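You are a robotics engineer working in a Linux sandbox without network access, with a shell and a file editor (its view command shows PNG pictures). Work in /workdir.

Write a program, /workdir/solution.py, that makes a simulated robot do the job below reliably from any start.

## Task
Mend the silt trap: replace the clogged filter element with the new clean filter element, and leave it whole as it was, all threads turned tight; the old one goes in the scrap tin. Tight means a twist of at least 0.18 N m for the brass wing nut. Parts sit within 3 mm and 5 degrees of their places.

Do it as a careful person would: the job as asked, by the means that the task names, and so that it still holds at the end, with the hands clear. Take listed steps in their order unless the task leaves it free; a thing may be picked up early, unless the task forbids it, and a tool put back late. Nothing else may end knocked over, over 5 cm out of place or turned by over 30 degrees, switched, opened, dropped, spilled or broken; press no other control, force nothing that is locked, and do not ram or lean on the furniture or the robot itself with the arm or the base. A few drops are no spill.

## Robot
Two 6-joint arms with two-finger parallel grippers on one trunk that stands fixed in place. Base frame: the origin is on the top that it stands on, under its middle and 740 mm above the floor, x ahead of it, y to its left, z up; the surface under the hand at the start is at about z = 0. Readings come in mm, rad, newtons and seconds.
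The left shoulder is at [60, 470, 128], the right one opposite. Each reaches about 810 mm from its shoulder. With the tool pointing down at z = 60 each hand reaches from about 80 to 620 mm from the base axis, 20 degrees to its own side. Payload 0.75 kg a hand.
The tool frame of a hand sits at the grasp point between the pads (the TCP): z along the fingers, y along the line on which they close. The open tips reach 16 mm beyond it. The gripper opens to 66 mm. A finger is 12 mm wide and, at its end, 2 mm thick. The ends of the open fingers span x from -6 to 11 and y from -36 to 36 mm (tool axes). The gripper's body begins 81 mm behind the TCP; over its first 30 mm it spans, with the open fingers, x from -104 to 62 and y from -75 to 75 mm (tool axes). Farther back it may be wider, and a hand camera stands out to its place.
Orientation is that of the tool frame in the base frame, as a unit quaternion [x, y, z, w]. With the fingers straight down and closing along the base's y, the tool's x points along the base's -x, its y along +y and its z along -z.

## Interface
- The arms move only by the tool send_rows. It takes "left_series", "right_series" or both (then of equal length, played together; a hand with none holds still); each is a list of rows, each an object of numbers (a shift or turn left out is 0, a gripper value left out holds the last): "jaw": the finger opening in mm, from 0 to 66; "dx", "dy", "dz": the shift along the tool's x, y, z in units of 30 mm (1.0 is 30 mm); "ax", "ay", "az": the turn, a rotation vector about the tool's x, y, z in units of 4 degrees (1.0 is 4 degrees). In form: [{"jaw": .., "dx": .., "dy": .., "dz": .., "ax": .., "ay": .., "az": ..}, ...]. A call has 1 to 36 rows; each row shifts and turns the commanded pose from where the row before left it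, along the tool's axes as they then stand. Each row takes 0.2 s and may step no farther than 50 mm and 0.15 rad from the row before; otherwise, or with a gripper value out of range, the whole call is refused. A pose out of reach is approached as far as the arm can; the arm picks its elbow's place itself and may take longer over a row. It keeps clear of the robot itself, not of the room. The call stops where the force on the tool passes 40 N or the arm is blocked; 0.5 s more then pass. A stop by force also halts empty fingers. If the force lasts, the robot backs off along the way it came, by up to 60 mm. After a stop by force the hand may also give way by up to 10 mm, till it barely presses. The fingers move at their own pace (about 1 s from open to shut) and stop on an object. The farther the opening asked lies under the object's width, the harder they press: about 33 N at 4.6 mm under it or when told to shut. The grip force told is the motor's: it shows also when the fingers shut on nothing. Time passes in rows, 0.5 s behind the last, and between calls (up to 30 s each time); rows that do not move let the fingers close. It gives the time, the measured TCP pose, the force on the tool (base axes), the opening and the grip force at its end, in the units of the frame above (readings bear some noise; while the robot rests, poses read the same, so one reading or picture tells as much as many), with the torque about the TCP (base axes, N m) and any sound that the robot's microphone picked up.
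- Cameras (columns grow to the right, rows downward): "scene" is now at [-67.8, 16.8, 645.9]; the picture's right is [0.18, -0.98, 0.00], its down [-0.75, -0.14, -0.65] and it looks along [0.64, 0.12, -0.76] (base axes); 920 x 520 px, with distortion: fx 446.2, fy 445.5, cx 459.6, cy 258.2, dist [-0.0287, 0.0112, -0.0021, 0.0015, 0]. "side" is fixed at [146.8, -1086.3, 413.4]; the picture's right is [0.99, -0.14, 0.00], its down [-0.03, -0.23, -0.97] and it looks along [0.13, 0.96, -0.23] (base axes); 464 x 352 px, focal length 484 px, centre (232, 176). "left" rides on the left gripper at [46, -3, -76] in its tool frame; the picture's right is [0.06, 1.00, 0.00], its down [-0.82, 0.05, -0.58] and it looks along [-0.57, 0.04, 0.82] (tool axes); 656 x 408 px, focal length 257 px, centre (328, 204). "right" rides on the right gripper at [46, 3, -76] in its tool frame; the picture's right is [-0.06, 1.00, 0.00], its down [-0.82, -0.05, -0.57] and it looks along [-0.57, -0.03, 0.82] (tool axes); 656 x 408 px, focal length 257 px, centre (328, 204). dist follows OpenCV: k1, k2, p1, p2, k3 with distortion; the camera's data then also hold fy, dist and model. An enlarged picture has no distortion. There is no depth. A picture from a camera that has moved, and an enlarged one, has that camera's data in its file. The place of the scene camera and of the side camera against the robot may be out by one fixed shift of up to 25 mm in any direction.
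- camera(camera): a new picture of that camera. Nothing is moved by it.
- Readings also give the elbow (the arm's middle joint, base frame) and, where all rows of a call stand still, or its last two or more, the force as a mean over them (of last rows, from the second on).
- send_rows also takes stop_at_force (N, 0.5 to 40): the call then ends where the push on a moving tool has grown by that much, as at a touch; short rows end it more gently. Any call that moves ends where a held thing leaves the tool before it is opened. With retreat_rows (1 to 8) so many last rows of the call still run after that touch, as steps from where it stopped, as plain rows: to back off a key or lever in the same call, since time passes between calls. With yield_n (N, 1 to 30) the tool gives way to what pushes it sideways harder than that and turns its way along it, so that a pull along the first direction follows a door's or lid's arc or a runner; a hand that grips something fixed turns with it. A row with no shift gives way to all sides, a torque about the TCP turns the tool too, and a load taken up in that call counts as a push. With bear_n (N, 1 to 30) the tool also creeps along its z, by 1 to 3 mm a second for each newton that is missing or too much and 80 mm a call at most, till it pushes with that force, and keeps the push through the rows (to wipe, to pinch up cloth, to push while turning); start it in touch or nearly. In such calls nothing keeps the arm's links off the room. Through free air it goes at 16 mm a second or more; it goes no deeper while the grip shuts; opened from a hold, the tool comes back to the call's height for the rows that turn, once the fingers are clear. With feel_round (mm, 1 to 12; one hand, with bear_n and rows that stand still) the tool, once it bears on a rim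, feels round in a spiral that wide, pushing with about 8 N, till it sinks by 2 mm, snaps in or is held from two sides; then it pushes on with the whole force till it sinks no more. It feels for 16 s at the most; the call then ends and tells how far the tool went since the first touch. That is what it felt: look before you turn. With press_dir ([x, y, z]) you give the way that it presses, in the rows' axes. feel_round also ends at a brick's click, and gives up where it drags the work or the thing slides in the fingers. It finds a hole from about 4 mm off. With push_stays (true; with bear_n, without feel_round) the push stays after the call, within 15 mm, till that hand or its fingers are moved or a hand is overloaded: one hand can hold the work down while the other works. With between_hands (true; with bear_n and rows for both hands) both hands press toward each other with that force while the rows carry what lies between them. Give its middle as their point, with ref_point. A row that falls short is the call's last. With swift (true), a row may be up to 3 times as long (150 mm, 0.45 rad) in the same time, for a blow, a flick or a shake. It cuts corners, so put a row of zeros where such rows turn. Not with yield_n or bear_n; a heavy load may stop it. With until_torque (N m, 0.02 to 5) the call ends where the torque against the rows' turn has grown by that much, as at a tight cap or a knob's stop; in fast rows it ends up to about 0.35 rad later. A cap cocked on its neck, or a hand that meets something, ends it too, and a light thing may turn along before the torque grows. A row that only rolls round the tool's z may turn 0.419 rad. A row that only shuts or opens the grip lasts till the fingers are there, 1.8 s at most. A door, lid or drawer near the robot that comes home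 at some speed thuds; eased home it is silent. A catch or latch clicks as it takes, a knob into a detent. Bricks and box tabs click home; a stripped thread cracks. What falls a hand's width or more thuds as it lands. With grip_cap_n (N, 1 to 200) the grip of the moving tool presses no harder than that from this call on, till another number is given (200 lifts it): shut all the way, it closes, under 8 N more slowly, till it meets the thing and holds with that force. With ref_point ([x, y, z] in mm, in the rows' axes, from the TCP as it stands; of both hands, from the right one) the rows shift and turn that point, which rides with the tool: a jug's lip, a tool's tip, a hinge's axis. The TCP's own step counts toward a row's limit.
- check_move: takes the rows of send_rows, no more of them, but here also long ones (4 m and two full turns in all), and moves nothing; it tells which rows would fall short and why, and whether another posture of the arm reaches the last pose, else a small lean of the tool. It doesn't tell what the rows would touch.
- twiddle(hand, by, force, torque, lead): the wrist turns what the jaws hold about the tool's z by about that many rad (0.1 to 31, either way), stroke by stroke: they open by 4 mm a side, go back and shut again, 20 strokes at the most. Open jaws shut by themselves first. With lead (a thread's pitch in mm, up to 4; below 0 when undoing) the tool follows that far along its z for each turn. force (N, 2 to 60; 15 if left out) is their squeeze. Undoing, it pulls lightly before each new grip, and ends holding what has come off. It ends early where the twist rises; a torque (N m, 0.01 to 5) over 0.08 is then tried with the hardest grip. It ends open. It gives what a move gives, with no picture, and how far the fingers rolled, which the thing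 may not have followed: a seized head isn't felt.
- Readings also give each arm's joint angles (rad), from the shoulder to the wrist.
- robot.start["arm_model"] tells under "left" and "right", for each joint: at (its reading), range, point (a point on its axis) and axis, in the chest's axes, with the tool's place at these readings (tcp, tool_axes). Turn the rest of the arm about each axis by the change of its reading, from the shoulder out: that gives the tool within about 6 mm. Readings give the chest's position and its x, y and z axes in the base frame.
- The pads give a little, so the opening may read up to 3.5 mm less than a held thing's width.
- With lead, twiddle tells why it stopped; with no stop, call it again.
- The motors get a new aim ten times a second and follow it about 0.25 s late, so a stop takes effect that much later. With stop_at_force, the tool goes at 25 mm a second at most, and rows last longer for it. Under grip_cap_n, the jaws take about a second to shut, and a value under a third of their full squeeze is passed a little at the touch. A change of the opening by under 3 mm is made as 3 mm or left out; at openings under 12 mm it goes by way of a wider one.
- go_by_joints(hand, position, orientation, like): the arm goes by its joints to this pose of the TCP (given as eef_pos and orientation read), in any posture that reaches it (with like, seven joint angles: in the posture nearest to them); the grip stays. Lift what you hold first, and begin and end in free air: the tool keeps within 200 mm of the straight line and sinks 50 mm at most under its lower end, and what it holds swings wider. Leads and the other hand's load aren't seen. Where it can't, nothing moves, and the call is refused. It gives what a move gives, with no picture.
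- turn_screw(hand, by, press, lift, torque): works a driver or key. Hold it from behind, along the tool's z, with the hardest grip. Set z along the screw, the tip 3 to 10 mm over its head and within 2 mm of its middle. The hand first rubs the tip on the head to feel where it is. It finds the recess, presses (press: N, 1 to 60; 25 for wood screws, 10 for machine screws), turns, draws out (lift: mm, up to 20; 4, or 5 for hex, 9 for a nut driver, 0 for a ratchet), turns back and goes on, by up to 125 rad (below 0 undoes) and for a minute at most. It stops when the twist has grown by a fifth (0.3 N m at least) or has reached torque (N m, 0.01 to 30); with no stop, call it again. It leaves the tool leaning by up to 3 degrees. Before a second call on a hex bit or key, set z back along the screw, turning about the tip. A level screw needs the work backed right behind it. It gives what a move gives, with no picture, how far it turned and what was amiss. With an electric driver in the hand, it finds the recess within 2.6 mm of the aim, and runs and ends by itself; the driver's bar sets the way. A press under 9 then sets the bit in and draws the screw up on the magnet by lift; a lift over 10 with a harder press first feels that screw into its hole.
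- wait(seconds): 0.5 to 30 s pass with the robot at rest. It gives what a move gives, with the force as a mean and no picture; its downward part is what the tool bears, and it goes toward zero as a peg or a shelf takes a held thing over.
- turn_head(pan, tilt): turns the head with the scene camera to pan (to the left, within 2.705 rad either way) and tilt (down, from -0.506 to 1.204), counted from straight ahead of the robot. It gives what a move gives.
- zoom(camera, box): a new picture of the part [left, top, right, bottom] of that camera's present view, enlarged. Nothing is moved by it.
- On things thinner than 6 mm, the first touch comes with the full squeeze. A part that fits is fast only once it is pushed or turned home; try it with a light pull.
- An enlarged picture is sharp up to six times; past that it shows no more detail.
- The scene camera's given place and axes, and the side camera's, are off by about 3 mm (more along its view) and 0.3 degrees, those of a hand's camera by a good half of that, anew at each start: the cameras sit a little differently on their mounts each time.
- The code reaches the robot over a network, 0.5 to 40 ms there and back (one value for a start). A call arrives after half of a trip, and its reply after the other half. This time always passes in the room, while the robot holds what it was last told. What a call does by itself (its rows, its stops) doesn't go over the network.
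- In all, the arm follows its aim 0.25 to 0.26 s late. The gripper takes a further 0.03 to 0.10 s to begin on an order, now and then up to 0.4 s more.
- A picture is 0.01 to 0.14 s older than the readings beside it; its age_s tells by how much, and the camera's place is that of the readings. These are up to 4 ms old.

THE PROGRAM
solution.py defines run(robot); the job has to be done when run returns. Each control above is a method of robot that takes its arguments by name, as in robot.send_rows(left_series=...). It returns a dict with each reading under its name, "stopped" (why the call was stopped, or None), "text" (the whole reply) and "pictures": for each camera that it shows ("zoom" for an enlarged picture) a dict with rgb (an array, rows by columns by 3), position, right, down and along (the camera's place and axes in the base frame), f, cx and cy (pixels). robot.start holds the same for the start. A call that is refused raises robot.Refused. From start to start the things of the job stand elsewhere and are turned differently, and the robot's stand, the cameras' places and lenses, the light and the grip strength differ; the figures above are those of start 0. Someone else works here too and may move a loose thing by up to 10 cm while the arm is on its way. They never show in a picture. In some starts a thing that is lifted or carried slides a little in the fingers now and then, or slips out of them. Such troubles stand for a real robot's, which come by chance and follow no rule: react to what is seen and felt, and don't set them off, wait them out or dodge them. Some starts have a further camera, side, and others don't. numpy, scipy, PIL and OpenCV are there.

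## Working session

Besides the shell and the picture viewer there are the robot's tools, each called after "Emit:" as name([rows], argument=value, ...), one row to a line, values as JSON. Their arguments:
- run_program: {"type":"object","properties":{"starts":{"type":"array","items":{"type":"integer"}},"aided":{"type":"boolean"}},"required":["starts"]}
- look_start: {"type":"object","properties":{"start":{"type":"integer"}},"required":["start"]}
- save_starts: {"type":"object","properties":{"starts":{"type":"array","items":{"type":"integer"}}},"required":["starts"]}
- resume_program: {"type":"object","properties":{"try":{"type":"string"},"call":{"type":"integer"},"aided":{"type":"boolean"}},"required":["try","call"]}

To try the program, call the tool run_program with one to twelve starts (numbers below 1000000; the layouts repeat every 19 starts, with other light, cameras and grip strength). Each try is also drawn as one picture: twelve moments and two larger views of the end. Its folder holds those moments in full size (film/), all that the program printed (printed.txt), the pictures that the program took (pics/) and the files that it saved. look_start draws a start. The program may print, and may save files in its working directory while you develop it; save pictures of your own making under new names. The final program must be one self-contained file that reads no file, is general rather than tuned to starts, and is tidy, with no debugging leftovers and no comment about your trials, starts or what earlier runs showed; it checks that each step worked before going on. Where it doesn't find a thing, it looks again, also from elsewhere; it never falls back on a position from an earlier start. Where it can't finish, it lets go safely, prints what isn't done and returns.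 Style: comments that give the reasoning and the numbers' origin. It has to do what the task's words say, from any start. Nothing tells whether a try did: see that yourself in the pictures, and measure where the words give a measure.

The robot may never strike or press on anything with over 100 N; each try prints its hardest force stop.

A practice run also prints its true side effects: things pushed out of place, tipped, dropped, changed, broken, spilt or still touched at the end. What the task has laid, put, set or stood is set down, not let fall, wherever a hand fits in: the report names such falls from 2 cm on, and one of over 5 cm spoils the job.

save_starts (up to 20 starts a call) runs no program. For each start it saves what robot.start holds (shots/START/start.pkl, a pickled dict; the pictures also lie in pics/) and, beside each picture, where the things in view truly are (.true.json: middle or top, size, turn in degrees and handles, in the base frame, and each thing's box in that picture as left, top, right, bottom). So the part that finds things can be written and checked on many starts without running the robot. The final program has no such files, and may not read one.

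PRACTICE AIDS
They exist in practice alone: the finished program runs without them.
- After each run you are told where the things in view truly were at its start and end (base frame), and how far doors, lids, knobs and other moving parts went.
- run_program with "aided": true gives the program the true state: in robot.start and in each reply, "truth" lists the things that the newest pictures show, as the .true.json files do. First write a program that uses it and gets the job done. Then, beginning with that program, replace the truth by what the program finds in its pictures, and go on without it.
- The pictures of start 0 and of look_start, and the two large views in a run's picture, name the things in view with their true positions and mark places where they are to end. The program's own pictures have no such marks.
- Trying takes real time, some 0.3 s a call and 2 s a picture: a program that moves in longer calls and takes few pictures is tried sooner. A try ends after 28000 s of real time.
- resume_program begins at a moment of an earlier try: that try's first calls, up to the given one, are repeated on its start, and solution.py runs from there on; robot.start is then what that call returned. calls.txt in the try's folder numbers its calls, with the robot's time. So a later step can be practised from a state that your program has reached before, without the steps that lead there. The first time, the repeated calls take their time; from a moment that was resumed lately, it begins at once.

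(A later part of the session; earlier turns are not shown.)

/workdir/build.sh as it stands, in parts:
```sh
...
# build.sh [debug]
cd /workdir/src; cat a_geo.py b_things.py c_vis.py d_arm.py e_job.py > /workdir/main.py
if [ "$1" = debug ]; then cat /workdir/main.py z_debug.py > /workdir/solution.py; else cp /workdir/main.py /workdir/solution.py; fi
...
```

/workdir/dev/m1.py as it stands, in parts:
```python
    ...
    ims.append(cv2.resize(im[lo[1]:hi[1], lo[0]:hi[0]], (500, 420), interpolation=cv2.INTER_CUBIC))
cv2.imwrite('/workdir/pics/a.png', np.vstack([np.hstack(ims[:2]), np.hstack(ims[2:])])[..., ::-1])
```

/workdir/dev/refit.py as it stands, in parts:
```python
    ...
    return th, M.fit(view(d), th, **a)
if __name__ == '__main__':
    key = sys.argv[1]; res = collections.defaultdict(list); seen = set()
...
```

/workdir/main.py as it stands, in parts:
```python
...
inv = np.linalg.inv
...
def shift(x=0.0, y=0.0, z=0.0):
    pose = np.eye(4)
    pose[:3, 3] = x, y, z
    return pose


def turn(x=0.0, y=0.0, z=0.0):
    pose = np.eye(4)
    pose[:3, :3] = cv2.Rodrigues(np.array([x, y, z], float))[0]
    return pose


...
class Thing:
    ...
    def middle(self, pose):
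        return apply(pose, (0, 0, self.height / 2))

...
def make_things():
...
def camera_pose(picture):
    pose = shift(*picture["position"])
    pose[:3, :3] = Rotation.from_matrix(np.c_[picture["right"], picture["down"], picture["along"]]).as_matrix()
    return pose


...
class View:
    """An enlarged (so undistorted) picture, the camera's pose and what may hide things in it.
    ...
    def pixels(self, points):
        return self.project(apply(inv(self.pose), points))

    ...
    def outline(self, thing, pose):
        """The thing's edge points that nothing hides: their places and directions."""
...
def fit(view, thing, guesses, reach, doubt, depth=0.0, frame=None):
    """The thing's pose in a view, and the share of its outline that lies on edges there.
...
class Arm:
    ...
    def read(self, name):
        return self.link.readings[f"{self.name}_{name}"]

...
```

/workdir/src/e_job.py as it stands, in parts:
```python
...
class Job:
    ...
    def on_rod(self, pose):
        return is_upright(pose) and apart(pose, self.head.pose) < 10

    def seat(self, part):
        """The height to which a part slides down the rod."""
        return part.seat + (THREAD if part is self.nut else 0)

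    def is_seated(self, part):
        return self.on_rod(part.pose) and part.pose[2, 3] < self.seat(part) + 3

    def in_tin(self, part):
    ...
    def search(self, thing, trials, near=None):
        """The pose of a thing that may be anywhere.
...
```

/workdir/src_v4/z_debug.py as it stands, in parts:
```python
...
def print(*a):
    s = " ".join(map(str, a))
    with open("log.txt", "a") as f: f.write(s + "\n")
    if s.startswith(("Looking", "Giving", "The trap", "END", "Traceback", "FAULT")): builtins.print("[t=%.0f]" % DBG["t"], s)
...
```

Emit:
run_program(starts=[210,211,212,213,214,215,216,217,218,219,220,221], aided=false)

```text
start 210: the program ran to its end; ended at 1023 s after 609 calls; force stops 0; side effects: none; picture: runs/036_start210/film.png
truly, at the start (base frame, mm): clean filter element middle [250.0, 259.0, 38.0], turned 78.0 degrees; silt trap bowl middle [285.0, 30.0, 90.0], turned -90.0 degrees; brass wing nut middle [285.0, 30.0, 141.0], turned -90.0 degrees; scrap tin top [320.0, -160.0, 13.0], turned -90.0 degrees; scrap tin middle [320.0, -160.0, 24.0], turned -90.0 degrees; silt trap head middle [285.0, 30.0, 80.0], turned -90.0 degrees; silt trap board middle [340.0, 50.0, 5.0], turned -90.0 degrees; jar of marmalade middle [610.0, -450.0, 170.0], turned 170.0 degrees; silt trap leaflet middle [686.0, 95.0, 133.0], turned -92.0 degrees
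truly, at the end (base frame, mm): clean filter element middle [285.0, 30.0, 78.0], turned 78.0 degrees; silt trap bowl middle [285.0, 30.0, 90.0], turned -90.0 degrees; brass wing nut middle [285.0, 30.0, 141.0], turned 1.0 degrees; clogged filter element middle [323.0, -161.0, 42.0], turned -90.0 degrees; scrap tin top [320.0, -160.0, 13.0], turned -90.0 degrees; jar of marmalade middle [610.0, -450.0, 170.0], turned 170.0 degrees; scrap tin middle [320.0, -160.0, 24.0], turned -90.0 degrees; uncapped honey frame middle [600.0, -695.0, 220.0], turned 0.0 degrees; jar of rosella jam middle [710.0, -450.0, 170.0], turned 170.0 degrees
Done: take off the wing nut.
Done: take off the bowl.
Done: take off the pressure disc.
Done: put the clogged element in the tin.
Done: fit the clean element.
Done: fit the pressure disc.
Done: fit the bowl.
Done: fit the wing nut.
The nut has taken a twist of 0.42 N m.
Done: tighten the wing nut.
The trap is mended.

start 211: the program ran to its end; ended at 990 s after 591 calls; force stops 0; side effects: none; picture: runs/036_start211/film.png
truly, at the start (base frame, mm): clean filter element middle [221.0, 195.0, 38.0], turned -140.0 degrees; silt trap bowl middle [285.0, -70.0, 90.0], turned -90.0 degrees; brass wing nut middle [285.0, -70.0, 141.0], turned -90.0 degrees; scrap tin top [320.0, -260.0, 13.0], turned -90.0 degrees; scrap tin middle [320.0, -260.0, 24.0], turned -90.0 degrees; silt trap head middle [285.0, -70.0, 80.0], turned -90.0 degrees; silt trap board middle [340.0, -50.0, 5.0], turned -90.0 degrees; silt trap leaflet middle [687.0, -23.0, 133.0], turned -94.0 degrees
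truly, at the end (base frame, mm): clean filter element middle [286.0, -70.0, 78.0], turned -139.0 degrees; silt trap bowl middle [286.0, -69.0, 90.0], turned -90.0 degrees; brass wing nut middle [285.0, -70.0, 141.0], turned 59.0 degrees; clogged filter element middle [323.0, -256.0, 42.0], turned -89.0 degrees; scrap tin top [320.0, -260.0, 13.0], turned -90.0 degrees; scrap tin middle [320.0, -260.0, 24.0], turned -90.0 degrees; jar of marmalade middle [610.0, -550.0, 170.0], turned 170.0 degrees; jar of rosella jam middle [710.0, -550.0, 170.0], turned 170.0 degrees; silt trap head middle [285.0, -70.0, 80.0], turned -90.0 degrees
Done: bring the clean element within reach.
Done: take off the wing nut.
Done: take off the bowl.
Done: take off the pressure disc.
Done: put the clogged element in the tin.
Done: fit the clean element.
Done: fit the pressure disc.
Done: fit the bowl.
Done: fit the wing nut.
The nut has taken a twist of 0.39 N m.
Done: tighten the wing nut.
The trap is mended.

start 212: the program ran to its end; ended at 1279 s after 751 calls; force stops 0; side effects: none; picture: runs/036_start212/film.png
truly, at the start (base frame, mm): clean filter element middle [132.0, 67.0, 22.0], turned 80.0 degrees; silt trap bowl middle [285.0, 30.0, 90.0], turned -90.0 degrees; brass wing nut middle [285.0, 30.0, 141.0], turned -90.0 degrees; scrap tin top [320.0, -160.0, 13.0], turned -90.0 degrees; scrap tin middle [320.0, -160.0, 24.0], turned -90.0 degrees; silt trap head middle [285.0, 30.0, 80.0], turned -90.0 degrees; silt trap board middle [340.0, 50.0, 5.0], turned -90.0 degrees; silt trap leaflet middle [702.0, 62.0, 133.0], turned -91.0 degrees; jar of marmalade middle [610.0, -450.0, 170.0], turned 170.0 degrees
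truly, at the end (base frame, mm): clean filter element middle [285.0, 29.0, 78.0], turned -128.0 degrees; silt trap bowl middle [285.0, 30.0, 90.0], turned -90.0 degrees; brass wing nut middle [285.0, 30.0, 141.0], turned 3.0 degrees; clogged filter element middle [324.0, -161.0, 42.0], turned -127.0 degrees; scrap tin top [320.0, -160.0, 13.0], turned -90.0 degrees; jar of marmalade middle [610.0, -450.0, 170.0], turned 170.0 degrees; scrap tin middle [320.0, -160.0, 24.0], turned -90.0 degrees; uncapped honey frame middle [600.0, -695.0, 220.0], turned 0.0 degrees; jar of rosella jam middle [710.0, -450.0, 170.0], turned 170.0 degrees
Done: bring the clean element within reach.
Done: take off the wing nut.
Done: take off the bowl.
Done: take off the pressure disc.
Done: put the clogged element in the tin.
Done: fit the clean element.
Looking again: the pressure disc is not down on its seat.
Done: take off the pressure disc.
Done: fit the pressure disc.
Done: fit the bowl.
Done: fit the wing nut.
The nut has taken a twist of 0.40 N m.
Done: tighten the wing nut.
The trap is mended.

start 213: the program ran to its end; ended at 958 s after 557 calls; force stops 0; side effects: none; picture: runs/036_start213/film.png
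truly, at the start (base frame, mm): clean filter element middle [214.0, 206.0, 38.0], turned 66.0 degrees; silt trap bowl middle [285.0, -70.0, 90.0], turned -90.0 degrees; brass wing nut middle [285.0, -70.0, 141.0], turned -90.0 degrees; scrap tin top [320.0, -260.0, 13.0], turned -90.0 degrees; scrap tin middle [320.0, -260.0, 24.0], turned -90.0 degrees; silt trap head middle [285.0, -70.0, 80.0], turned -90.0 degrees; silt trap board middle [340.0, -50.0, 5.0], turned -90.0 degrees; silt trap leaflet middle [686.0, -51.0, 133.0], turned -88.0 degrees
truly, at the end (base frame, mm): clean filter element middle [285.0, -70.0, 78.0], turned 37.0 degrees; silt trap bowl middle [285.0, -70.0, 90.0], turned -91.0 degrees; brass wing nut middle [285.0, -70.0, 141.0], turned 7.0 degrees; clogged filter element middle [318.0, -261.0, 42.0], turned -90.0 degrees; scrap tin top [320.0, -260.0, 13.0], turned -90.0 degrees; scrap tin middle [320.0, -260.0, 24.0], turned -90.0 degrees; jar of marmalade middle [610.0, -550.0, 170.0], turned 170.0 degrees; jar of rosella jam middle [710.0, -550.0, 170.0], turned 170.0 degrees; silt trap head middle [285.0, -70.0, 80.0], turned -90.0 degrees
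Done: bring the clean element within reach.
Done: take off the wing nut.
Done: take off the bowl.
Done: take off the pressure disc.
Done: put the clogged element in the tin.
Done: fit the clean element.
Done: fit the pressure disc.
Done: fit the bowl.
Done: fit the wing nut.
The nut has taken a twist of 0.41 N m.
Done: tighten the wing nut.
The trap is mended.

start 214: the program ran to its end; ended at 986 s after 584 calls; force stops 0; side effects: none; picture: runs/036_start214/film.png
truly, at the start (base frame, mm): clean filter element middle [148.0, 264.0, 21.0], turned 92.0 degrees; silt trap bowl middle [285.0, -70.0, 90.0], turned -90.0 degrees; brass wing nut middle [285.0, -70.0, 141.0], turned -90.0 degrees; scrap tin top [320.0, -260.0, 13.0], turned -90.0 degrees; scrap tin middle [320.0, -260.0, 24.0], turned -90.0 degrees; silt trap head middle [285.0, -70.0, 80.0], turned -90.0 degrees; silt trap board middle [340.0, -50.0, 5.0], turned -90.0 degrees
truly, at the end (base frame, mm): clean filter element middle [286.0, -69.0, 78.0], turned 105.0 degrees; silt trap bowl middle [285.0, -70.0, 90.0], turned -90.0 degrees; brass wing nut middle [285.0, -70.0, 141.0], turned -120.0 degrees; clogged filter element middle [326.0, -261.0, 42.0], turned -90.0 degrees; scrap tin top [320.0, -260.0, 13.0], turned -90.0 degrees; scrap tin middle [320.0, -260.0, 24.0], turned -90.0 degrees; jar of marmalade middle [610.0, -550.0, 170.0], turned 170.0 degrees; silt trap head middle [285.0, -70.0, 80.0], turned -90.0 degrees; jar of rosella jam middle [710.0, -550.0, 170.0], turned 170.0 degrees
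Done: bring the clean element within reach.
Done: take off the wing nut.
Done: take off the bowl.
Done: take off the pressure disc.
Done: put the clogged element in the tin.
Done: fit the clean element.
Done: fit the pressure disc.
Done: fit the bowl.
Done: fit the wing nut.
The nut has taken a twist of 0.38 N m.
Done: tighten the wing nut.
The trap is mended.

start 215: the program ran to its end; ended at 953 s after 568 calls; force stops 0; side effects: none; picture: runs/036_start215/film.png
truly, at the start (base frame, mm): clean filter element middle [193.0, 202.0, 38.0], turned -170.0 degrees; silt trap bowl middle [285.0, -70.0, 90.0], turned -90.0 degrees; brass wing nut middle [285.0, -70.0, 141.0], turned -90.0 degrees; scrap tin top [320.0, -260.0, 13.0], turned -90.0 degrees; scrap tin middle [320.0, -260.0, 24.0], turned -90.0 degrees; silt trap head middle [285.0, -70.0, 80.0], turned -90.0 degrees; silt trap board middle [340.0, -50.0, 5.0], turned -90.0 degrees; jar of marmalade middle [610.0, -550.0, 170.0], turned 170.0 degrees; silt trap leaflet middle [677.0, -11.0, 133.0], turned -98.0 degrees; jar of rosella jam middle [710.0, -550.0, 170.0], turned 170.0 degrees
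truly, at the end (base frame, mm): clean filter element middle [286.0, -69.0, 78.0], turned -168.0 degrees; silt trap bowl middle [286.0, -69.0, 90.0], turned -90.0 degrees; brass wing nut middle [285.0, -70.0, 141.0], turned -178.0 degrees; clogged filter element middle [323.0, -260.0, 42.0], turned -90.0 degrees; scrap tin top [320.0, -260.0, 13.0], turned -90.0 degrees; scrap tin middle [320.0, -260.0, 24.0], turned -90.0 degrees; jar of marmalade middle [610.0, -550.0, 170.0], turned 170.0 degrees; jar of rosella jam middle [710.0, -550.0, 170.0], turned 170.0 degrees; silt trap head middle [285.0, -70.0, 80.0], turned -90.0 degrees
Done: bring the clean element within reach.
Done: take off the wing nut.
Done: take off the bowl.
Done: take off the pressure disc.
Done: put the clogged element in the tin.
Done: fit the clean element.
Done: fit the pressure disc.
Done: fit the bowl.
Done: fit the wing nut.
The nut has taken a twist of 0.37 N m.
Done: tighten the wing nut.
The trap is mended.

start 216: the program ran to its end; ended at 1042 s after 613 calls; force stops 0; side effects: none; picture: runs/036_start216/film.png
truly, at the start (base frame, mm): clean filter element middle [361.0, 347.0, 38.0], turned 97.0 degrees; silt trap bowl middle [285.0, 30.0, 90.0], turned -90.0 degrees; brass wing nut middle [285.0, 30.0, 141.0], turned -90.0 degrees; scrap tin top [320.0, -160.0, 13.0], turned -90.0 degrees; silt trap head middle [285.0, 30.0, 80.0], turned -90.0 degrees; scrap tin middle [320.0, -160.0, 24.0], turned -90.0 degrees; silt trap board middle [340.0, 50.0, 5.0], turned -90.0 degrees; silt trap leaflet middle [682.0, 37.0, 133.0], turned -86.0 degrees
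truly, at the end (base frame, mm): clean filter element middle [286.0, 29.0, 78.0], turned 98.0 degrees; silt trap bowl middle [286.0, 29.0, 90.0], turned -90.0 degrees; brass wing nut middle [285.0, 30.0, 141.0], turned 61.0 degrees; clogged filter element middle [319.0, -158.0, 42.0], turned -150.0 degrees; scrap tin top [320.0, -160.0, 13.0], turned -90.0 degrees; jar of marmalade middle [610.0, -450.0, 170.0], turned 170.0 degrees; scrap tin middle [320.0, -160.0, 24.0], turned -90.0 degrees; uncapped honey frame middle [600.0, -695.0, 220.0], turned 0.0 degrees; jar of rosella jam middle [710.0, -450.0, 170.0], turned 170.0 degrees
Done: take off the wing nut.
Done: take off the bowl.
Done: take off the pressure disc.
Looking again: the clogged element is not where it was.
Done: put the clogged element in the tin.
Done: fit the clean element.
Done: fit the pressure disc.
Done: fit the bowl.
Done: fit the wing nut.
The nut has taken a twist of 0.41 N m.
Done: tighten the wing nut.
The trap is mended.

start 217: the program ran to its end; ended at 1005 s after 577 calls; force stops 0; side effects: none; picture: runs/036_start217/film.png
truly, at the start (base frame, mm): clean filter element middle [214.0, 237.0, 38.0], turned 82.0 degrees; silt trap bowl middle [285.0, -20.0, 90.0], turned -90.0 degrees; brass wing nut middle [285.0, -20.0, 141.0], turned -90.0 degrees; scrap tin top [320.0, -210.0, 13.0], turned -90.0 degrees; scrap tin middle [320.0, -210.0, 24.0], turned -90.0 degrees; silt trap head middle [285.0, -20.0, 80.0], turned -90.0 degrees; silt trap board middle [340.0, 0.0, 5.0], turned -90.0 degrees; silt trap leaflet middle [681.0, 12.0, 133.0], turned -95.0 degrees
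truly, at the end (base frame, mm): clean filter element middle [285.0, -19.0, 78.0], turned -69.0 degrees; silt trap bowl middle [286.0, -20.0, 90.0], turned -90.0 degrees; brass wing nut middle [285.0, -20.0, 141.0], turned 10.0 degrees; clogged filter element middle [322.0, -211.0, 42.0], turned -89.0 degrees; scrap tin top [320.0, -210.0, 13.0], turned -90.0 degrees; scrap tin middle [320.0, -210.0, 24.0], turned -90.0 degrees; jar of marmalade middle [610.0, -500.0, 170.0], turned 170.0 degrees; uncapped honey frame middle [600.0, -745.0, 220.0], turned 0.0 degrees; jar of rosella jam middle [710.0, -500.0, 170.0], turned 170.0 degrees
Done: bring the clean element within reach.
Done: take off the wing nut.
Done: take off the bowl.
Done: take off the pressure disc.
Done: put the clogged element in the tin.
Done: fit the clean element.
Done: fit the pressure disc.
Done: fit the bowl.
Done: fit the wing nut.
The nut has taken a twist of 0.36 N m.
Done: tighten the wing nut.
The trap is mended.

start 218: the program ran to its end; ended at 1006 s after 583 calls; force stops 0; side effects: none; picture: runs/036_start218/film.png
truly, at the start (base frame, mm): clean filter element middle [257.0, 251.0, 38.0], turned -166.0 degrees; silt trap bowl middle [285.0, -70.0, 90.0], turned -90.0 degrees; brass wing nut middle [285.0, -70.0, 141.0], turned -90.0 degrees; scrap tin top [320.0, -260.0, 13.0], turned -90.0 degrees; scrap tin middle [320.0, -260.0, 24.0], turned -90.0 degrees; silt trap head middle [285.0, -70.0, 80.0], turned -90.0 degrees; silt trap board middle [340.0, -50.0, 5.0], turned -90.0 degrees; silt trap leaflet middle [675.0, -12.0, 133.0], turned -93.0 degrees
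truly, at the end (base frame, mm): clean filter element middle [285.0, -69.0, 78.0], turned -45.0 degrees; silt trap bowl middle [286.0, -70.0, 90.0], turned -91.0 degrees; brass wing nut middle [285.0, -70.0, 141.0], turned 62.0 degrees; clogged filter element middle [322.0, -260.0, 42.0], turned -93.0 degrees; scrap tin top [320.0, -260.0, 13.0], turned -90.0 degrees; scrap tin middle [320.0, -260.0, 24.0], turned -90.0 degrees; jar of marmalade middle [610.0, -550.0, 170.0], turned 170.0 degrees; jar of rosella jam middle [710.0, -550.0, 170.0], turned 170.0 degrees; silt trap head middle [285.0, -70.0, 80.0], turned -90.0 degrees
Done: bring the clean element within reach.
Done: take off the wing nut.
Done: take off the bowl.
Done: take off the pressure disc.
Done: put the clogged element in the tin.
Done: fit the clean element.
Done: fit the pressure disc.
Looking again: the bowl is not where it was.
Done: fit the bowl.
Done: fit the wing nut.
The nut has taken a twist of 0.39 N m.
Done: tighten the wing nut.
The trap is mended.

start 219: the program ran to its end; ended at 1036 s after 617 calls; force stops 0; side effects: none; picture: runs/036_start219/film.png
truly, at the start (base frame, mm): clean filter element middle [210.0, 213.0, 38.0], turned 77.0 degrees; silt trap bowl middle [285.0, 30.0, 90.0], turned -90.0 degrees; brass wing nut middle [285.0, 30.0, 141.0], turned -90.0 degrees; scrap tin top [320.0, -160.0, 13.0], turned -90.0 degrees; scrap tin middle [320.0, -160.0, 24.0], turned -90.0 degrees; silt trap head middle [285.0, 30.0, 80.0], turned -90.0 degrees; silt trap board middle [340.0, 50.0, 5.0], turned -90.0 degrees; jar of marmalade middle [610.0, -450.0, 170.0], turned 170.0 degrees; silt trap leaflet middle [679.0, 59.0, 133.0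], turned -83.0 degrees
truly, at the end (base frame, mm): clean filter element middle [286.0, 30.0, 78.0], turned 77.0 degrees; silt trap bowl middle [285.0, 29.0, 90.0], turned -90.0 degrees; brass wing nut middle [285.0, 30.0, 141.0], turned 59.0 degrees; clogged filter element middle [324.0, -158.0, 42.0], turned 30.0 degrees; scrap tin top [320.0, -160.0, 13.0], turned -90.0 degrees; jar of marmalade middle [610.0, -450.0, 170.0], turned 170.0 degrees; scrap tin middle [320.0, -160.0, 24.0], turned -90.0 degrees; uncapped honey frame middle [600.0, -695.0, 220.0], turned 0.0 degrees; jar of rosella jam middle [710.0, -450.0, 170.0], turned 170.0 degrees
Done: take off the wing nut.
Done: take off the bowl.
Done: take off the pressure disc.
Done: put the clogged element in the tin.
Done: fit the clean element.
Looking again: the pressure disc is not where it was.
Done: fit the pressure disc.
Done: fit the bowl.
Done: fit the wing nut.
The nut has taken a twist of 0.45 N m.
Done: tighten the wing nut.
The trap is mended.

start 220: the program ran to its end; ended at 1041 s after 600 calls; force stops 0; side effects: none; picture: runs/036_start220/film.png
truly, at the start (base frame, mm): clean filter element middle [146.0, 159.0, 22.0], turned -85.0 degrees; silt trap bowl middle [285.0, 30.0, 90.0], turned -90.0 degrees; brass wing nut middle [285.0, 30.0, 141.0], turned -90.0 degrees; scrap tin top [320.0, -160.0, 13.0], turned -90.0 degrees; scrap tin middle [320.0, -160.0, 24.0], turned -90.0 degrees; silt trap head middle [285.0, 30.0, 80.0], turned -90.0 degrees; silt trap board middle [340.0, 50.0, 5.0], turned -90.0 degrees; silt trap leaflet middle [695.0, 75.0, 133.0], turned -88.0 degrees; jar of marmalade middle [610.0, -450.0, 170.0], turned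 170.0 degrees
truly, at the end (base frame, mm): clean filter element middle [286.0, 30.0, 78.0], turned -75.0 degrees; silt trap bowl middle [285.0, 29.0, 90.0], turned -90.0 degrees; brass wing nut middle [285.0, 30.0, 141.0], turned -119.0 degrees; clogged filter element middle [325.0, -160.0, 42.0], turned -120.0 degrees; scrap tin top [320.0, -160.0, 13.0], turned -90.0 degrees; jar of marmalade middle [610.0, -450.0, 170.0], turned 170.0 degrees; scrap tin middle [320.0, -160.0, 24.0], turned -90.0 degrees; uncapped honey frame middle [600.0, -695.0, 220.0], turned 0.0 degrees; jar of rosella jam middle [710.0, -450.0, 170.0], turned 170.0 degrees
Done: bring the clean element within reach.
Done: take off the wing nut.
Done: take off the bowl.
Done: take off the pressure disc.
Done: put the clogged element in the tin.
Done: fit the clean element.
Done: fit the pressure disc.
Done: fit the bowl.
Done: fit the wing nut.
The nut has taken a twist of 0.36 N m.
Done: tighten the wing nut.
The trap is mended.

start 221: the program ran to its end; ended at 1152 s after 687 calls; force stops 0; side effects: none; picture: runs/036_start221/film.png
truly, at the start (base frame, mm): clean filter element middle [288.0, 256.0, 38.0], turned -30.0 degrees; silt trap bowl middle [285.0, 30.0, 90.0], turned -90.0 degrees; brass wing nut middle [285.0, 30.0, 141.0], turned -90.0 degrees; scrap tin top [320.0, -160.0, 13.0], turned -90.0 degrees; silt trap head middle [285.0, 30.0, 80.0], turned -90.0 degrees; scrap tin middle [320.0, -160.0, 24.0], turned -90.0 degrees; silt trap board middle [340.0, 50.0, 5.0], turned -90.0 degrees; silt trap leaflet middle [677.0, 39.0, 133.0], turned -85.0 degrees
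truly, at the end (base frame, mm): clean filter element middle [285.0, 29.0, 78.0], turned -31.0 degrees; silt trap bowl middle [285.0, 29.0, 90.0], turned -91.0 degrees; brass wing nut middle [285.0, 30.0, 141.0], turned 2.0 degrees; clogged filter element middle [323.0, -158.0, 42.0], turned -90.0 degrees; scrap tin top [320.0, -160.0, 13.0], turned -90.0 degrees; jar of marmalade middle [610.0, -450.0, 170.0], turned 170.0 degrees; scrap tin middle [320.0, -160.0, 24.0], turned -90.0 degrees; uncapped honey frame middle [600.0, -695.0, 220.0], turned 0.0 degrees; jar of rosella jam middle [710.0, -450.0, 170.0], turned 170.0 degrees
Done: take off the wing nut.
Done: take off the bowl.
Done: take off the pressure disc.
Done: put the clogged element in the tin.
Done: fit the clean element.
Looking again: the pressure disc is not down on its seat.
Done: take off the pressure disc.
Done: fit the pressure disc.
Done: fit the bowl.
Done: fit the wing nut.
The nut has taken a twist of 0.40 N m.
Done: tighten the wing nut.
The trap is mended.
```

```bash
cd /workdir && for s in 212 221 216; do echo == $s; ls runs/036_start$s/pics | grep -v json | tr '\n' ' ' | cut -c1-3000; echo; done; grep -n turn_head runs/036_start212/calls.txt | tr '\n' ';' ; echo;  grep -n turn_head runs/036_start221/calls.txt | tr '\n' ';'; echo; grep -n turn_head runs/036_start216/calls.txt | tr '\n' ';'
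```

```text
== 212
000_left.png 000_right.png 000_scene.png 000_side.png 008_zoom.png 009_zoom.png 013_zoom.png 017_zoom.png 021_zoom.png 028_zoom.png 032_zoom.png 036_zoom.png 041_zoom.png 043_zoom.png 044_zoom.png 047_zoom.png 048_zoom.png 054_zoom.png 064_zoom.png 070_zoom.png 080_zoom.png 087_zoom.png 099_zoom.png 105_zoom.png 114_zoom.png 124_zoom.png 130_zoom.png 138_zoom.png 147_zoom.png 156_zoom.png 165_zoom.png 174_zoom.png 183_zoom.png 191_zoom.png 200_zoom.png 209_zoom.png 218_zoom.png 225_zoom.png 232_zoom.png 240_zoom.png 248_zoom.png 254_zoom.png 265_zoom.png 270_zoom.png 279_zoom.png 285_zoom.png 293_zoom.png 298_zoom.png 307_zoom.png 313_zoom.png 323_zoom.png 328_zoom.png 336_zoom.png 343_zoom.png 350_zoom.png 356_zoom.png 364_zoom.png 372_zoom.png 382_zoom.png 386_zoom.png 390_zoom.png 399_zoom.png 406_zoom.png 417_zoom.png 425_zoom.png 436_zoom.png 440_zoom.png 449_zoom.png 456_zoom.png 465_zoom.png 474_zoom.png 487_zoom.png 494_zoom.png 496_zoom.png 498_zoom.png 500_zoom.png 502_zoom.png 504_zoom.png 506_zoom.png 511_zoom.png 522_zoom.png 527_zoom.png 535_zoom.png 542_zoom.png 549_zoom.png 558_zoom.png 563_zoom.png 571_zoom.png 578_zoom.png 588_zoom.png 596_zoom.png 606_zoom.png 618_zoom.png 630_zoom.png 636_zoom.png 646_zoom.png 654_zoom.png 659_zoom.png 666_zoom.png 672_zoom.png 675_zoom.png 683_zoom.png 690_zoom.png 699_zoom.png 708_zoom.png 718_zoom.png 727_zoom.png 736_zoom.png 743_zoom.png 753_zoom.png 762_zoom.png 769_zoom.png 778_zoom.png 795_zoom.png 800_zoom.png 802_zoom.png 804_zoom.png 806_zoom.png 808_zoom.png 

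== 221
000_left.png 000_right.png 000_scene.png 000_side.png 008_zoom.png 009_zoom.png 013_zoom.png 017_zoom.png 021_zoom.png 028_zoom.png 032_zoom.png 037_zoom.png 042_zoom.png 044_zoom.png 045_zoom.png 048_zoom.png 049_zoom.png 056_zoom.png 062_zoom.png 072_zoom.png 082_zoom.png 091_zoom.png 101_zoom.png 110_zoom.png 120_zoom.png 129_zoom.png 138_zoom.png 147_zoom.png 156_zoom.png 162_zoom.png 171_zoom.png 180_zoom.png 189_zoom.png 196_zoom.png 205_zoom.png 210_zoom.png 216_zoom.png 222_zoom.png 233_zoom.png 239_zoom.png 247_zoom.png 254_zoom.png 263_zoom.png 269_zoom.png 277_zoom.png 284_zoom.png 287_zoom.png 298_zoom.png 303_zoom.png 311_zoom.png 319_zoom.png 329_zoom.png 334_zoom.png 338_zoom.png 347_zoom.png 354_zoom.png 365_zoom.png 373_zoom.png 378_zoom.png 386_zoom.png 397_zoom.png 403_zoom.png 414_zoom.png 419_zoom.png 432_zoom.png 440_zoom.png 442_zoom.png 444_zoom.png 446_zoom.png 448_zoom.png 450_zoom.png 452_zoom.png 457_zoom.png 467_zoom.png 472_zoom.png 480_zoom.png 485_zoom.png 495_zoom.png 503_zoom.png 506_zoom.png 513_zoom.png 520_zoom.png 530_zoom.png 538_zoom.png 544_zoom.png 555_zoom.png 562_zoom.png 571_zoom.png 578_zoom.png 587_zoom.png 593_zoom.png 601_zoom.png 608_zoom.png 611_zoom.png 618_zoom.png 627_zoom.png 635_zoom.png 643_zoom.png 652_zoom.png 660_zoom.png 669_zoom.png 676_zoom.png 685_zoom.png 695_zoom.png 704_zoom.png 713_zoom.png 731_zoom.png 736_zoom.png 738_zoom.png 740_zoom.png 742_zoom.png 744_zoom.png 

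== 216
000_left.png 000_right.png 000_scene.png 000_side.png 008_zoom.png 009_zoom.png 013_zoom.png 017_zoom.png 021_zoom.png 028_zoom.png 032_zoom.png 036_zoom.png 041_zoom.png 043_zoom.png 044_zoom.png 047_zoom.png 048_zoom.png 055_zoom.png 060_zoom.png 067_zoom.png 077_zoom.png 086_zoom.png 095_zoom.png 102_zoom.png 111_zoom.png 121_zoom.png 130_zoom.png 139_zoom.png 147_zoom.png 155_zoom.png 163_zoom.png 169_zoom.png 178_zoom.png 185_zoom.png 194_zoom.png 199_zoom.png 208_zoom.png 215_zoom.png 224_zoom.png 230_zoom.png 239_zoom.png 245_zoom.png 254_zoom.png 259_zoom.png 266_zoom.png 273_zoom.png 281_zoom.png 286_zoom.png 293_zoom.png 301_zoom.png 310_zoom.png 312_zoom.png 314_zoom.png 316_zoom.png 318_zoom.png 320_zoom.png 322_zoom.png 323_zoom.png 324_zoom.png 325_zoom.png 327_zoom.png 332_zoom.png 336_zoom.png 342_zoom.png 347_zoom.png 350_zoom.png 358_zoom.png 365_zoom.png 368_zoom.png 376_zoom.png 383_zoom.png 387_zoom.png 394_zoom.png 404_zoom.png 410_zoom.png 421_zoom.png 429_zoom.png 434_zoom.png 445_zoom.png 451_zoom.png 461_zoom.png 470_zoom.png 472_zoom.png 480_zoom.png 487_zoom.png 496_zoom.png 502_zoom.png 510_zoom.png 518_zoom.png 522_zoom.png 530_zoom.png 536_zoom.png 540_zoom.png 548_zoom.png 557_zoom.png 565_zoom.png 574_zoom.png 583_zoom.png 592_zoom.png 602_zoom.png 611_zoom.png 620_zoom.png 630_zoom.png 638_zoom.png 653_zoom.png 659_zoom.png 661_zoom.png 663_zoom.png 665_zoom.png 667_zoom.png 

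5:5 13.1 s turn_head;30:30 82.9 s turn_head;32:32 86.2 s turn_head;35:35 88.6 s turn_head;342:342 617.7 s turn_head;445:445 789.1 s turn_head;447:447 790.7 s turn_head;449:449 792.0 s turn_head;451:451 793.3 s turn_head;453:453 794.5 s turn_head;455:455 795.7 s turn_head;457:457 796.9 s turn_head;742:742 1273.9 s turn_head;744:744 1275.5 s turn_head;746:746 1276.8 s turn_head;748:748 1278.0 s turn_head;750:750 1279.3 s turn_head;
5:5 13.5 s turn_head;30:30 83.5 s turn_head;32:32 86.5 s turn_head;35:35 88.9 s turn_head;291:291 519.7 s turn_head;392:392 676.8 s turn_head;394:394 678.3 s turn_head;396:396 679.6 s turn_head;398:398 680.8 s turn_head;400:400 682.0 s turn_head;402:402 683.2 s turn_head;404:404 684.4 s turn_head;678:678 1146.6 s turn_head;680:680 1148.2 s turn_head;682:682 1149.5 s turn_head;684:684 1150.8 s turn_head;686:686 1152.1 s turn_head;
5:5 13.7 s turn_head;30:30 83.2 s turn_head;32:32 86.4 s turn_head;35:35 88.8 s turn_head;269:269 493.6 s turn_head;271:271 495.1 s turn_head;273:273 496.5 s turn_head;275:275 497.8 s turn_head;277:277 498.9 s turn_head;279:279 500.2 s turn_head;281:281 501.4 s turn_head;286:286 508.1 s turn_head;305:305 541.6 s turn_head;604:604 1036.6 s turn_head;606:606 1038.2 s turn_head;608:608 1039.5 s turn_head;610:610 1040.8 s turn_head;612:612 1042.1 s turn_head;
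```

```bash
cd /workdir && cat > dev/mosaic.py <<'E'
import sys,cv2,numpy as np
# mosaic.py COLS WIDTH files...
cols,w=int(sys.argv[1]),int(sys.argv[2]); ims=[]
for f in sys.argv[3:]:
    im=cv2.imread(f); h=int(w*0.62); im=cv2.resize(im,(w,int(im.shape[0]*w/im.shape[1])),interpolation=cv2.INTER_AREA)
    t=np.zeros((h,w,3),np.uint8); t[:min(h,im.shape[0])]=im[:h]
    cv2.putText(t,f.split('/')[1][4:]+' '+f.split('/')[-1][:3],(3,14),0,0.5,(0,255,255),1); ims.append(t)
while len(ims)%cols: ims.append(np.zeros_like(ims[0]))
cv2.imwrite('pics/a.png',np.vstack([np.hstack(ims[i:i+cols]) for i in range(0,len(ims),cols)]))
E
a=runs/036_start212/pics; b=runs/036_start221/pics
python3 dev/mosaic.py 3 520 $a/465_zoom.png $a/474_zoom.png $a/487_zoom.png $a/502_zoom.png $a/511_zoom.png $a/578_zoom.png $b/414_zoom.png $b/419_zoom.png $b/432_zoom.png $b/448_zoom.png $b/457_zoom.png $b/520_zoom.png; sed -n 415,446p runs/036_start212/calls.txt | tr '\n' ';'
```

```text
415 736.8 s send_rows;416 738.5 s send_rows;417 739.7 s send_rows;418 739.7 s zoom;419 743.1 s send_rows;420 750.9 s send_rows;421 751.8 s send_rows;422 753.3 s send_rows;423 754.7 s send_rows;424 755.8 s send_rows;425 757.0 s send_rows;426 758.1 s send_rows;427 758.1 s zoom;428 759.8 s send_rows;429 760.9 s send_rows;430 762.1 s send_rows;431 765.0 s send_rows;432 766.2 s send_rows;433 767.5 s send_rows;434 770.4 s send_rows;435 771.8 s send_rows;436 773.1 s send_rows;437 774.3 s send_rows;438 777.0 s send_rows;439 777.0 s zoom;440 777.9 s send_rows;441 780.2 s send_rows;442 781.0 s send_rows;443 782.1 s send_rows;444 788.1 s send_rows;445 789.1 s turn_head;446 789.1 s zoom;
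```

View /workdir/pics/a.png

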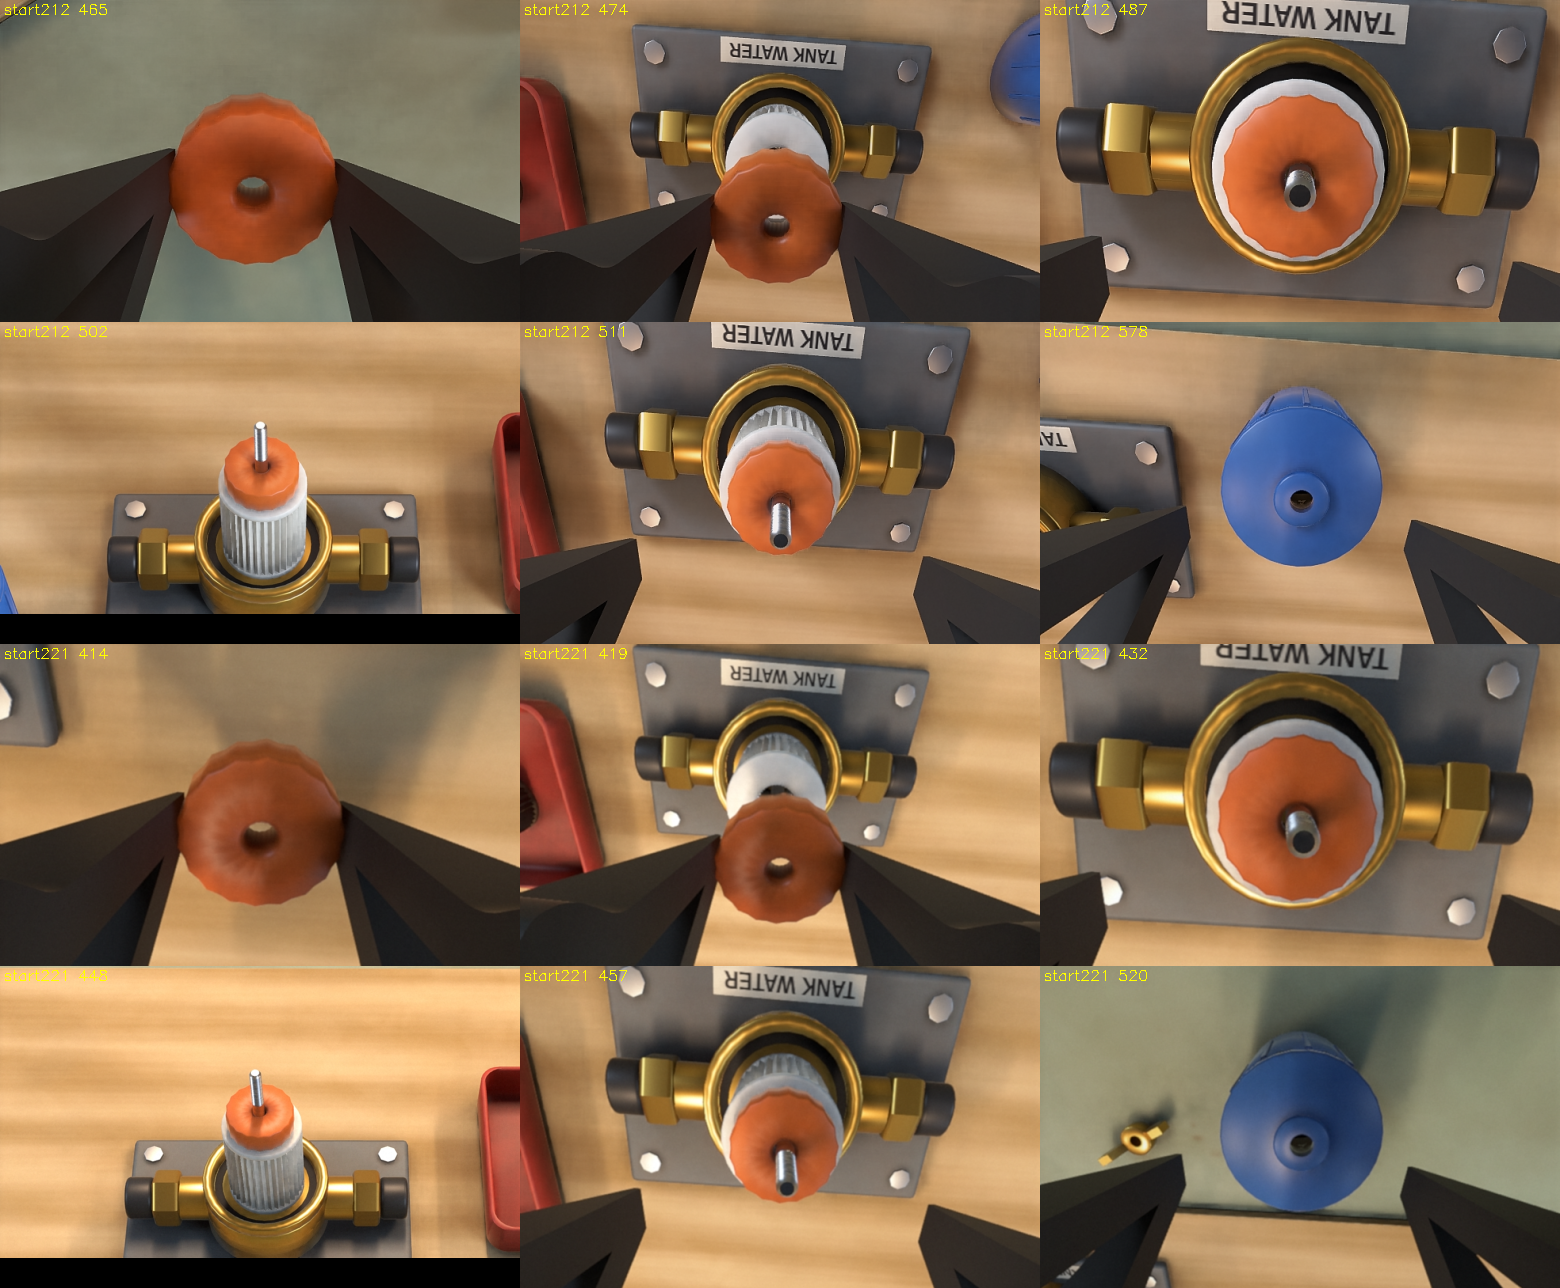

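```bash
cd /workdir && python3 - <<'E'
import glob,re,collections
import numpy as np
D=collections.defaultdict(list)
for f in sorted(glob.glob('runs/02[4-9]_*/log.txt')+glob.glob('runs/03*_*/log.txt')):
    L=open(f).read().split('\n')
    for i,l in enumerate(L):
        m=re.match(r'Done: fit the (.*)\.',l)
        if m or 'not down on its seat' in l:
            fl=next(x for x in L[i::-1] if ' fit ' in x and 'mid' in x)
            mid=[float(v) for v in re.search(r'mid \[(.*?)\]',fl).group(1).split()]
            e=re.search(r'err \[(.*?)\]',fl); e=float(e.group(1).split()[2]) if e else np.nan
            gl=[x for x in L[i-8:i] if ' go ' in x][-2]
            miss=float(re.search(r'miss \[(.*?)\]',gl).group(1).split()[2])
            D[m.group(1) if m else l].append((f[5:17],mid[2],e,miss,fl.split()[1]))
for k,v in D.items():
    print(k,len(v)); print('  z',sorted(round(x[1],1) for x in v)); print('  miss',sorted(round(x[3],1) for x in v))
print(sorted(D['pressure disc'],key=lambda x:-x[1])[:6])
E
```

```text
clean element 25
  z [76.1, 76.2, 76.4, 76.5, 76.6, 76.6, 76.7, 76.7, 76.7, 76.7, 76.7, 76.8, 76.8, 76.8, 77.0, 77.1, 77.1, 77.2, 77.3, 77.4, 77.5, 77.7, 77.8, 78.0, 78.0]
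  miss [0.8, 0.9, 0.9, 1.0, 1.0, 1.0, 1.1, 1.1, 1.2, 1.3, 1.4, 1.4, 1.4, 1.5, 1.5, 1.5, 1.5, 1.5, 1.5, 1.6, 1.6, 1.6, 1.7, 1.9, 2.5]
pressure disc 25
  z [112.2, 112.7, 112.7, 112.9, 112.9, 112.9, 112.9, 113.0, 113.0, 113.0, 113.1, 113.1, 113.2, 113.2, 113.3, 113.3, 113.5, 113.5, 113.7, 113.9, 114.0, 114.1, 114.1, 114.1, 114.3]
  miss [0.2, 1.6, 1.6, 1.7, 1.8, 1.8, 1.8, 1.8, 1.9, 2.1, 2.1, 2.1, 2.1, 2.2, 2.3, 2.3, 2.3, 2.4, 2.5, 2.5, 2.5, 2.5, 2.7, 2.8, 3.1]
bowl 24
  z [88.7, 88.9, 88.9, 89.0, 89.0, 89.0, 89.0, 89.1, 89.2, 89.2, 89.3, 89.3, 89.4, 89.4, 89.5, 89.6, 89.7, 89.7, 90.0, 90.1, 90.1, 90.4, 90.4, 90.5]
  miss [1.6, 1.8, 1.8, 1.8, 1.8, 1.9, 1.9, 1.9, 2.0, 2.0, 2.0, 2.0, 2.1, 2.1, 2.1, 2.1, 2.1, 2.2, 2.3, 2.3, 2.3, 2.6, 2.7, 3.8]
wing nut 21
  z [145.2, 145.2, 145.2, 145.2, 145.3, 145.3, 145.5, 145.6, 145.6, 145.6, 145.7, 145.8, 146.0, 146.0, 146.1, 146.1, 146.1, 146.5, 146.5, 146.6, 146.8]
  miss [0.8, 0.9, 1.0, 1.0, 1.1, 1.1, 1.1, 1.1, 1.2, 1.2, 1.2, 1.2, 1.2, 1.3, 1.3, 1.3, 1.4, 1.5, 1.6, 1.8, 2.5]
[('033_start101', 114.3, 0.3, 2.3, '079'), ('026_start102', 114.1, 0.1, 2.1, '065'), ('034_start112', 114.1, 0.1, 2.5, '081'), ('034_start113', 114.1, 0.1, 2.5, '079'), ('024_start25/', 114.0, 0.0, 1.9, '078'), ('034_start111', 113.9, -0.1, 2.3, '087')]
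```

```bash
cd /workdir && cat runs/036_start212/pics/487_zoom.json | head -c 900; cat > dev/disc_check.py <<'E'
import sys,json,cv2,numpy as np
sys.path.insert(0,'/workdir')
import main as S
np.set_printoptions(suppress=True,precision=2,linewidth=200)
def load(f):
    j=json.load(open(f.replace('.png','.json'))); j=j.get('camera_data',j)
    p=dict(j); p['rgb']=cv2.imread(f)[:,:,::-1].copy()
    return p
if __name__=='__main__':
  out=[]
  for f,y in (('runs/036_start212/pics/487_zoom.png',30),('runs/036_start221/pics/432_zoom.png',30)):
    p=load(f); T=S.make_things(); v=S.View(p,S.camera_pose(p))
    head,sh=S.fit(v,T['head'],[S.shift(285,y)@S.turn(z=a) for a in np.radians(np.arange(-10,11,1))],25,(30,30,30,.1,.1,.1),depth=20)
    print(f,'head',sh,head[:3,3])
    v=S.View(p,S.inv(head)@S.camera_pose(p),[(T['head'],T['head'].solid,np.eye(4)),(T['clean'],T['clean'].solid,S.shift(z=49))])
    print(' cam',v.pose[:3,3])
    d=T['disc']
    for dz in (-2,-1,0,1,2):
      for dx in (-1,0,1):
        pose,sh=S.fit(v,d,[S.shift(dx,0,107+dz)],10,(30,30,4,.05,.05,.001),depth=8)
        print('  ',dx,dz,round(sh,2),d.middle(pose),pose[:3,2])
    im=p['rgb'][:,:,::-1].copy()
    for ps,c in ((pose,(0,255,0)),(S.shift(z=107),(255,0,0))):
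        for q in v.pixels(v.outline(d,ps)[0]): cv2.circle(im,(int(q[0]),int(q[1])),1,c,-1)
    out.append(im)
  cv2.imwrite('pics/a.png',np.vstack(out))
E
python3 dev/disc_check.py
```

```text
{"position": [274.6, 34.0, 269.2], "right": [0.0239, 0.9997, 0.0081], "down": [0.9169, -0.0251, 0.3982], "along": [0.3983, -0.002, -0.9173], "f": 792.8, "cx": 337.7, "cy": 503.0, "age_s": 0.023}runs/036_start212/pics/487_zoom.png head 0.9444444444444444 [285.7   32.95  -2.92]
 cam [-11.71  -0.57 272.09]
   -1 -2 0.58 [ -0.19   0.04 112.81] [ 0. -0.  1.]
   0 -2 0.55 [ -0.18   0.02 112.74] [ 0. -0.  1.]
   1 -2 0.55 [ -0.19   0.03 112.76] [ 0.01 -0.    1.  ]
   -1 -1 0.66 [ -0.2    0.   113.79] [0.01 0.   1.  ]
   0 -1 0.69 [ -0.19  -0.03 113.89] [0.01 0.   1.  ]
   1 -1 0.66 [ -0.19   0.01 113.75] [0.01 0.   1.  ]
   -1 0 0.7 [ -0.25  -0.05 114.5 ] [0.01 0.   1.  ]
   0 0 0.71 [ -0.25  -0.06 114.48] [0.01 0.   1.  ]
   1 0 0.7 [ -0.25  -0.07 114.52] [0.01 0.   1.  ]
   -1 1 0.73 [ -0.27  -0.05 114.84] [0. 0. 1.]
   0 1 0.76 [  0.03   0.06 114.28] [ 0. -0.  1.]
   1 1 0.73 [ -0.28  -0.05 114.86] [0. 0. 1.]
   -1 2 0.73 [ -0.29  -0.03 115.18] [0. 0. 1.]
   0 2 0.42 [  0.15   0.12 115.61] [ 0. -0.  1.]
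   1 2 0.73 [ -0.28  -0.03 115.16] [0. 0. 1.]
runs/036_start221/pics/432_zoom.png head 0.9153846153846154 [295.87  46.93  -2.57]
 cam [-14.43  -4.45 258.25]
   -1 -2 0.63 [ -0.02  -0.57 113.13] [0.01 0.   1.  ]
   0 -2 0.64 [ -0.04  -0.56 113.17] [0.01 0.   1.  ]
   1 -2 0.65 [ -0.01  -0.58 113.07] [0.01 0.   1.  ]
   -1 -1 0.65 [ -0.09  -0.56 113.47] [0.01 0.   1.  ]
   0 -1 0.68 [ -0.07  -0.56 113.43] [0.01 0.   1.  ]
   1 -1 0.68 [ -0.08  -0.56 113.46] [0.01 0.   1.  ]
   -1 0 0.72 [ -0.11  -0.55 113.83] [0.01 0.   1.  ]
   0 0 0.71 [ -0.11  -0.54 113.88] [0.01 0.   1.  ]
   1 0 0.71 [ -0.11  -0.55 113.8 ] [0.01 0.   1.  ]
   -1 1 0.72 [ -0.12  -0.54 114.26] [0. 0. 1.]
   0 1 0.64 [ -0.09  -0.51 114.47] [0.01 0.   1.  ]
   1 1 0.71 [ -0.13  -0.56 114.14] [0. 0. 1.]
   -1 2 0.74 [ -0.15  -0.58 114.69] [0. 0. 1.]
   0 2 0.55 [  0.07  -0.45 116.61] [ 0. -0.  1.]
   1 2 0.74 [ -0.15  -0.56 114.66] [0. 0. 1.]
```

```bash
cd /workdir && python3 - <<'E'
from dev.ed import sub
sub('e_job.py','''        return self.on_rod(part.pose) and part.pose[2, 3] < self.seat(part) + 3
''','''        # Seen from above, the flat disc shows its height by its size alone, and so half as well.
        slack = 6 if part is self.disc else 3
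        return self.on_rod(part.pose) and part.pose[2, 3] < self.seat(part) + slack
''')
E
./build.sh && cmp solution.py main.py && echo clean
```

```text
clean
```

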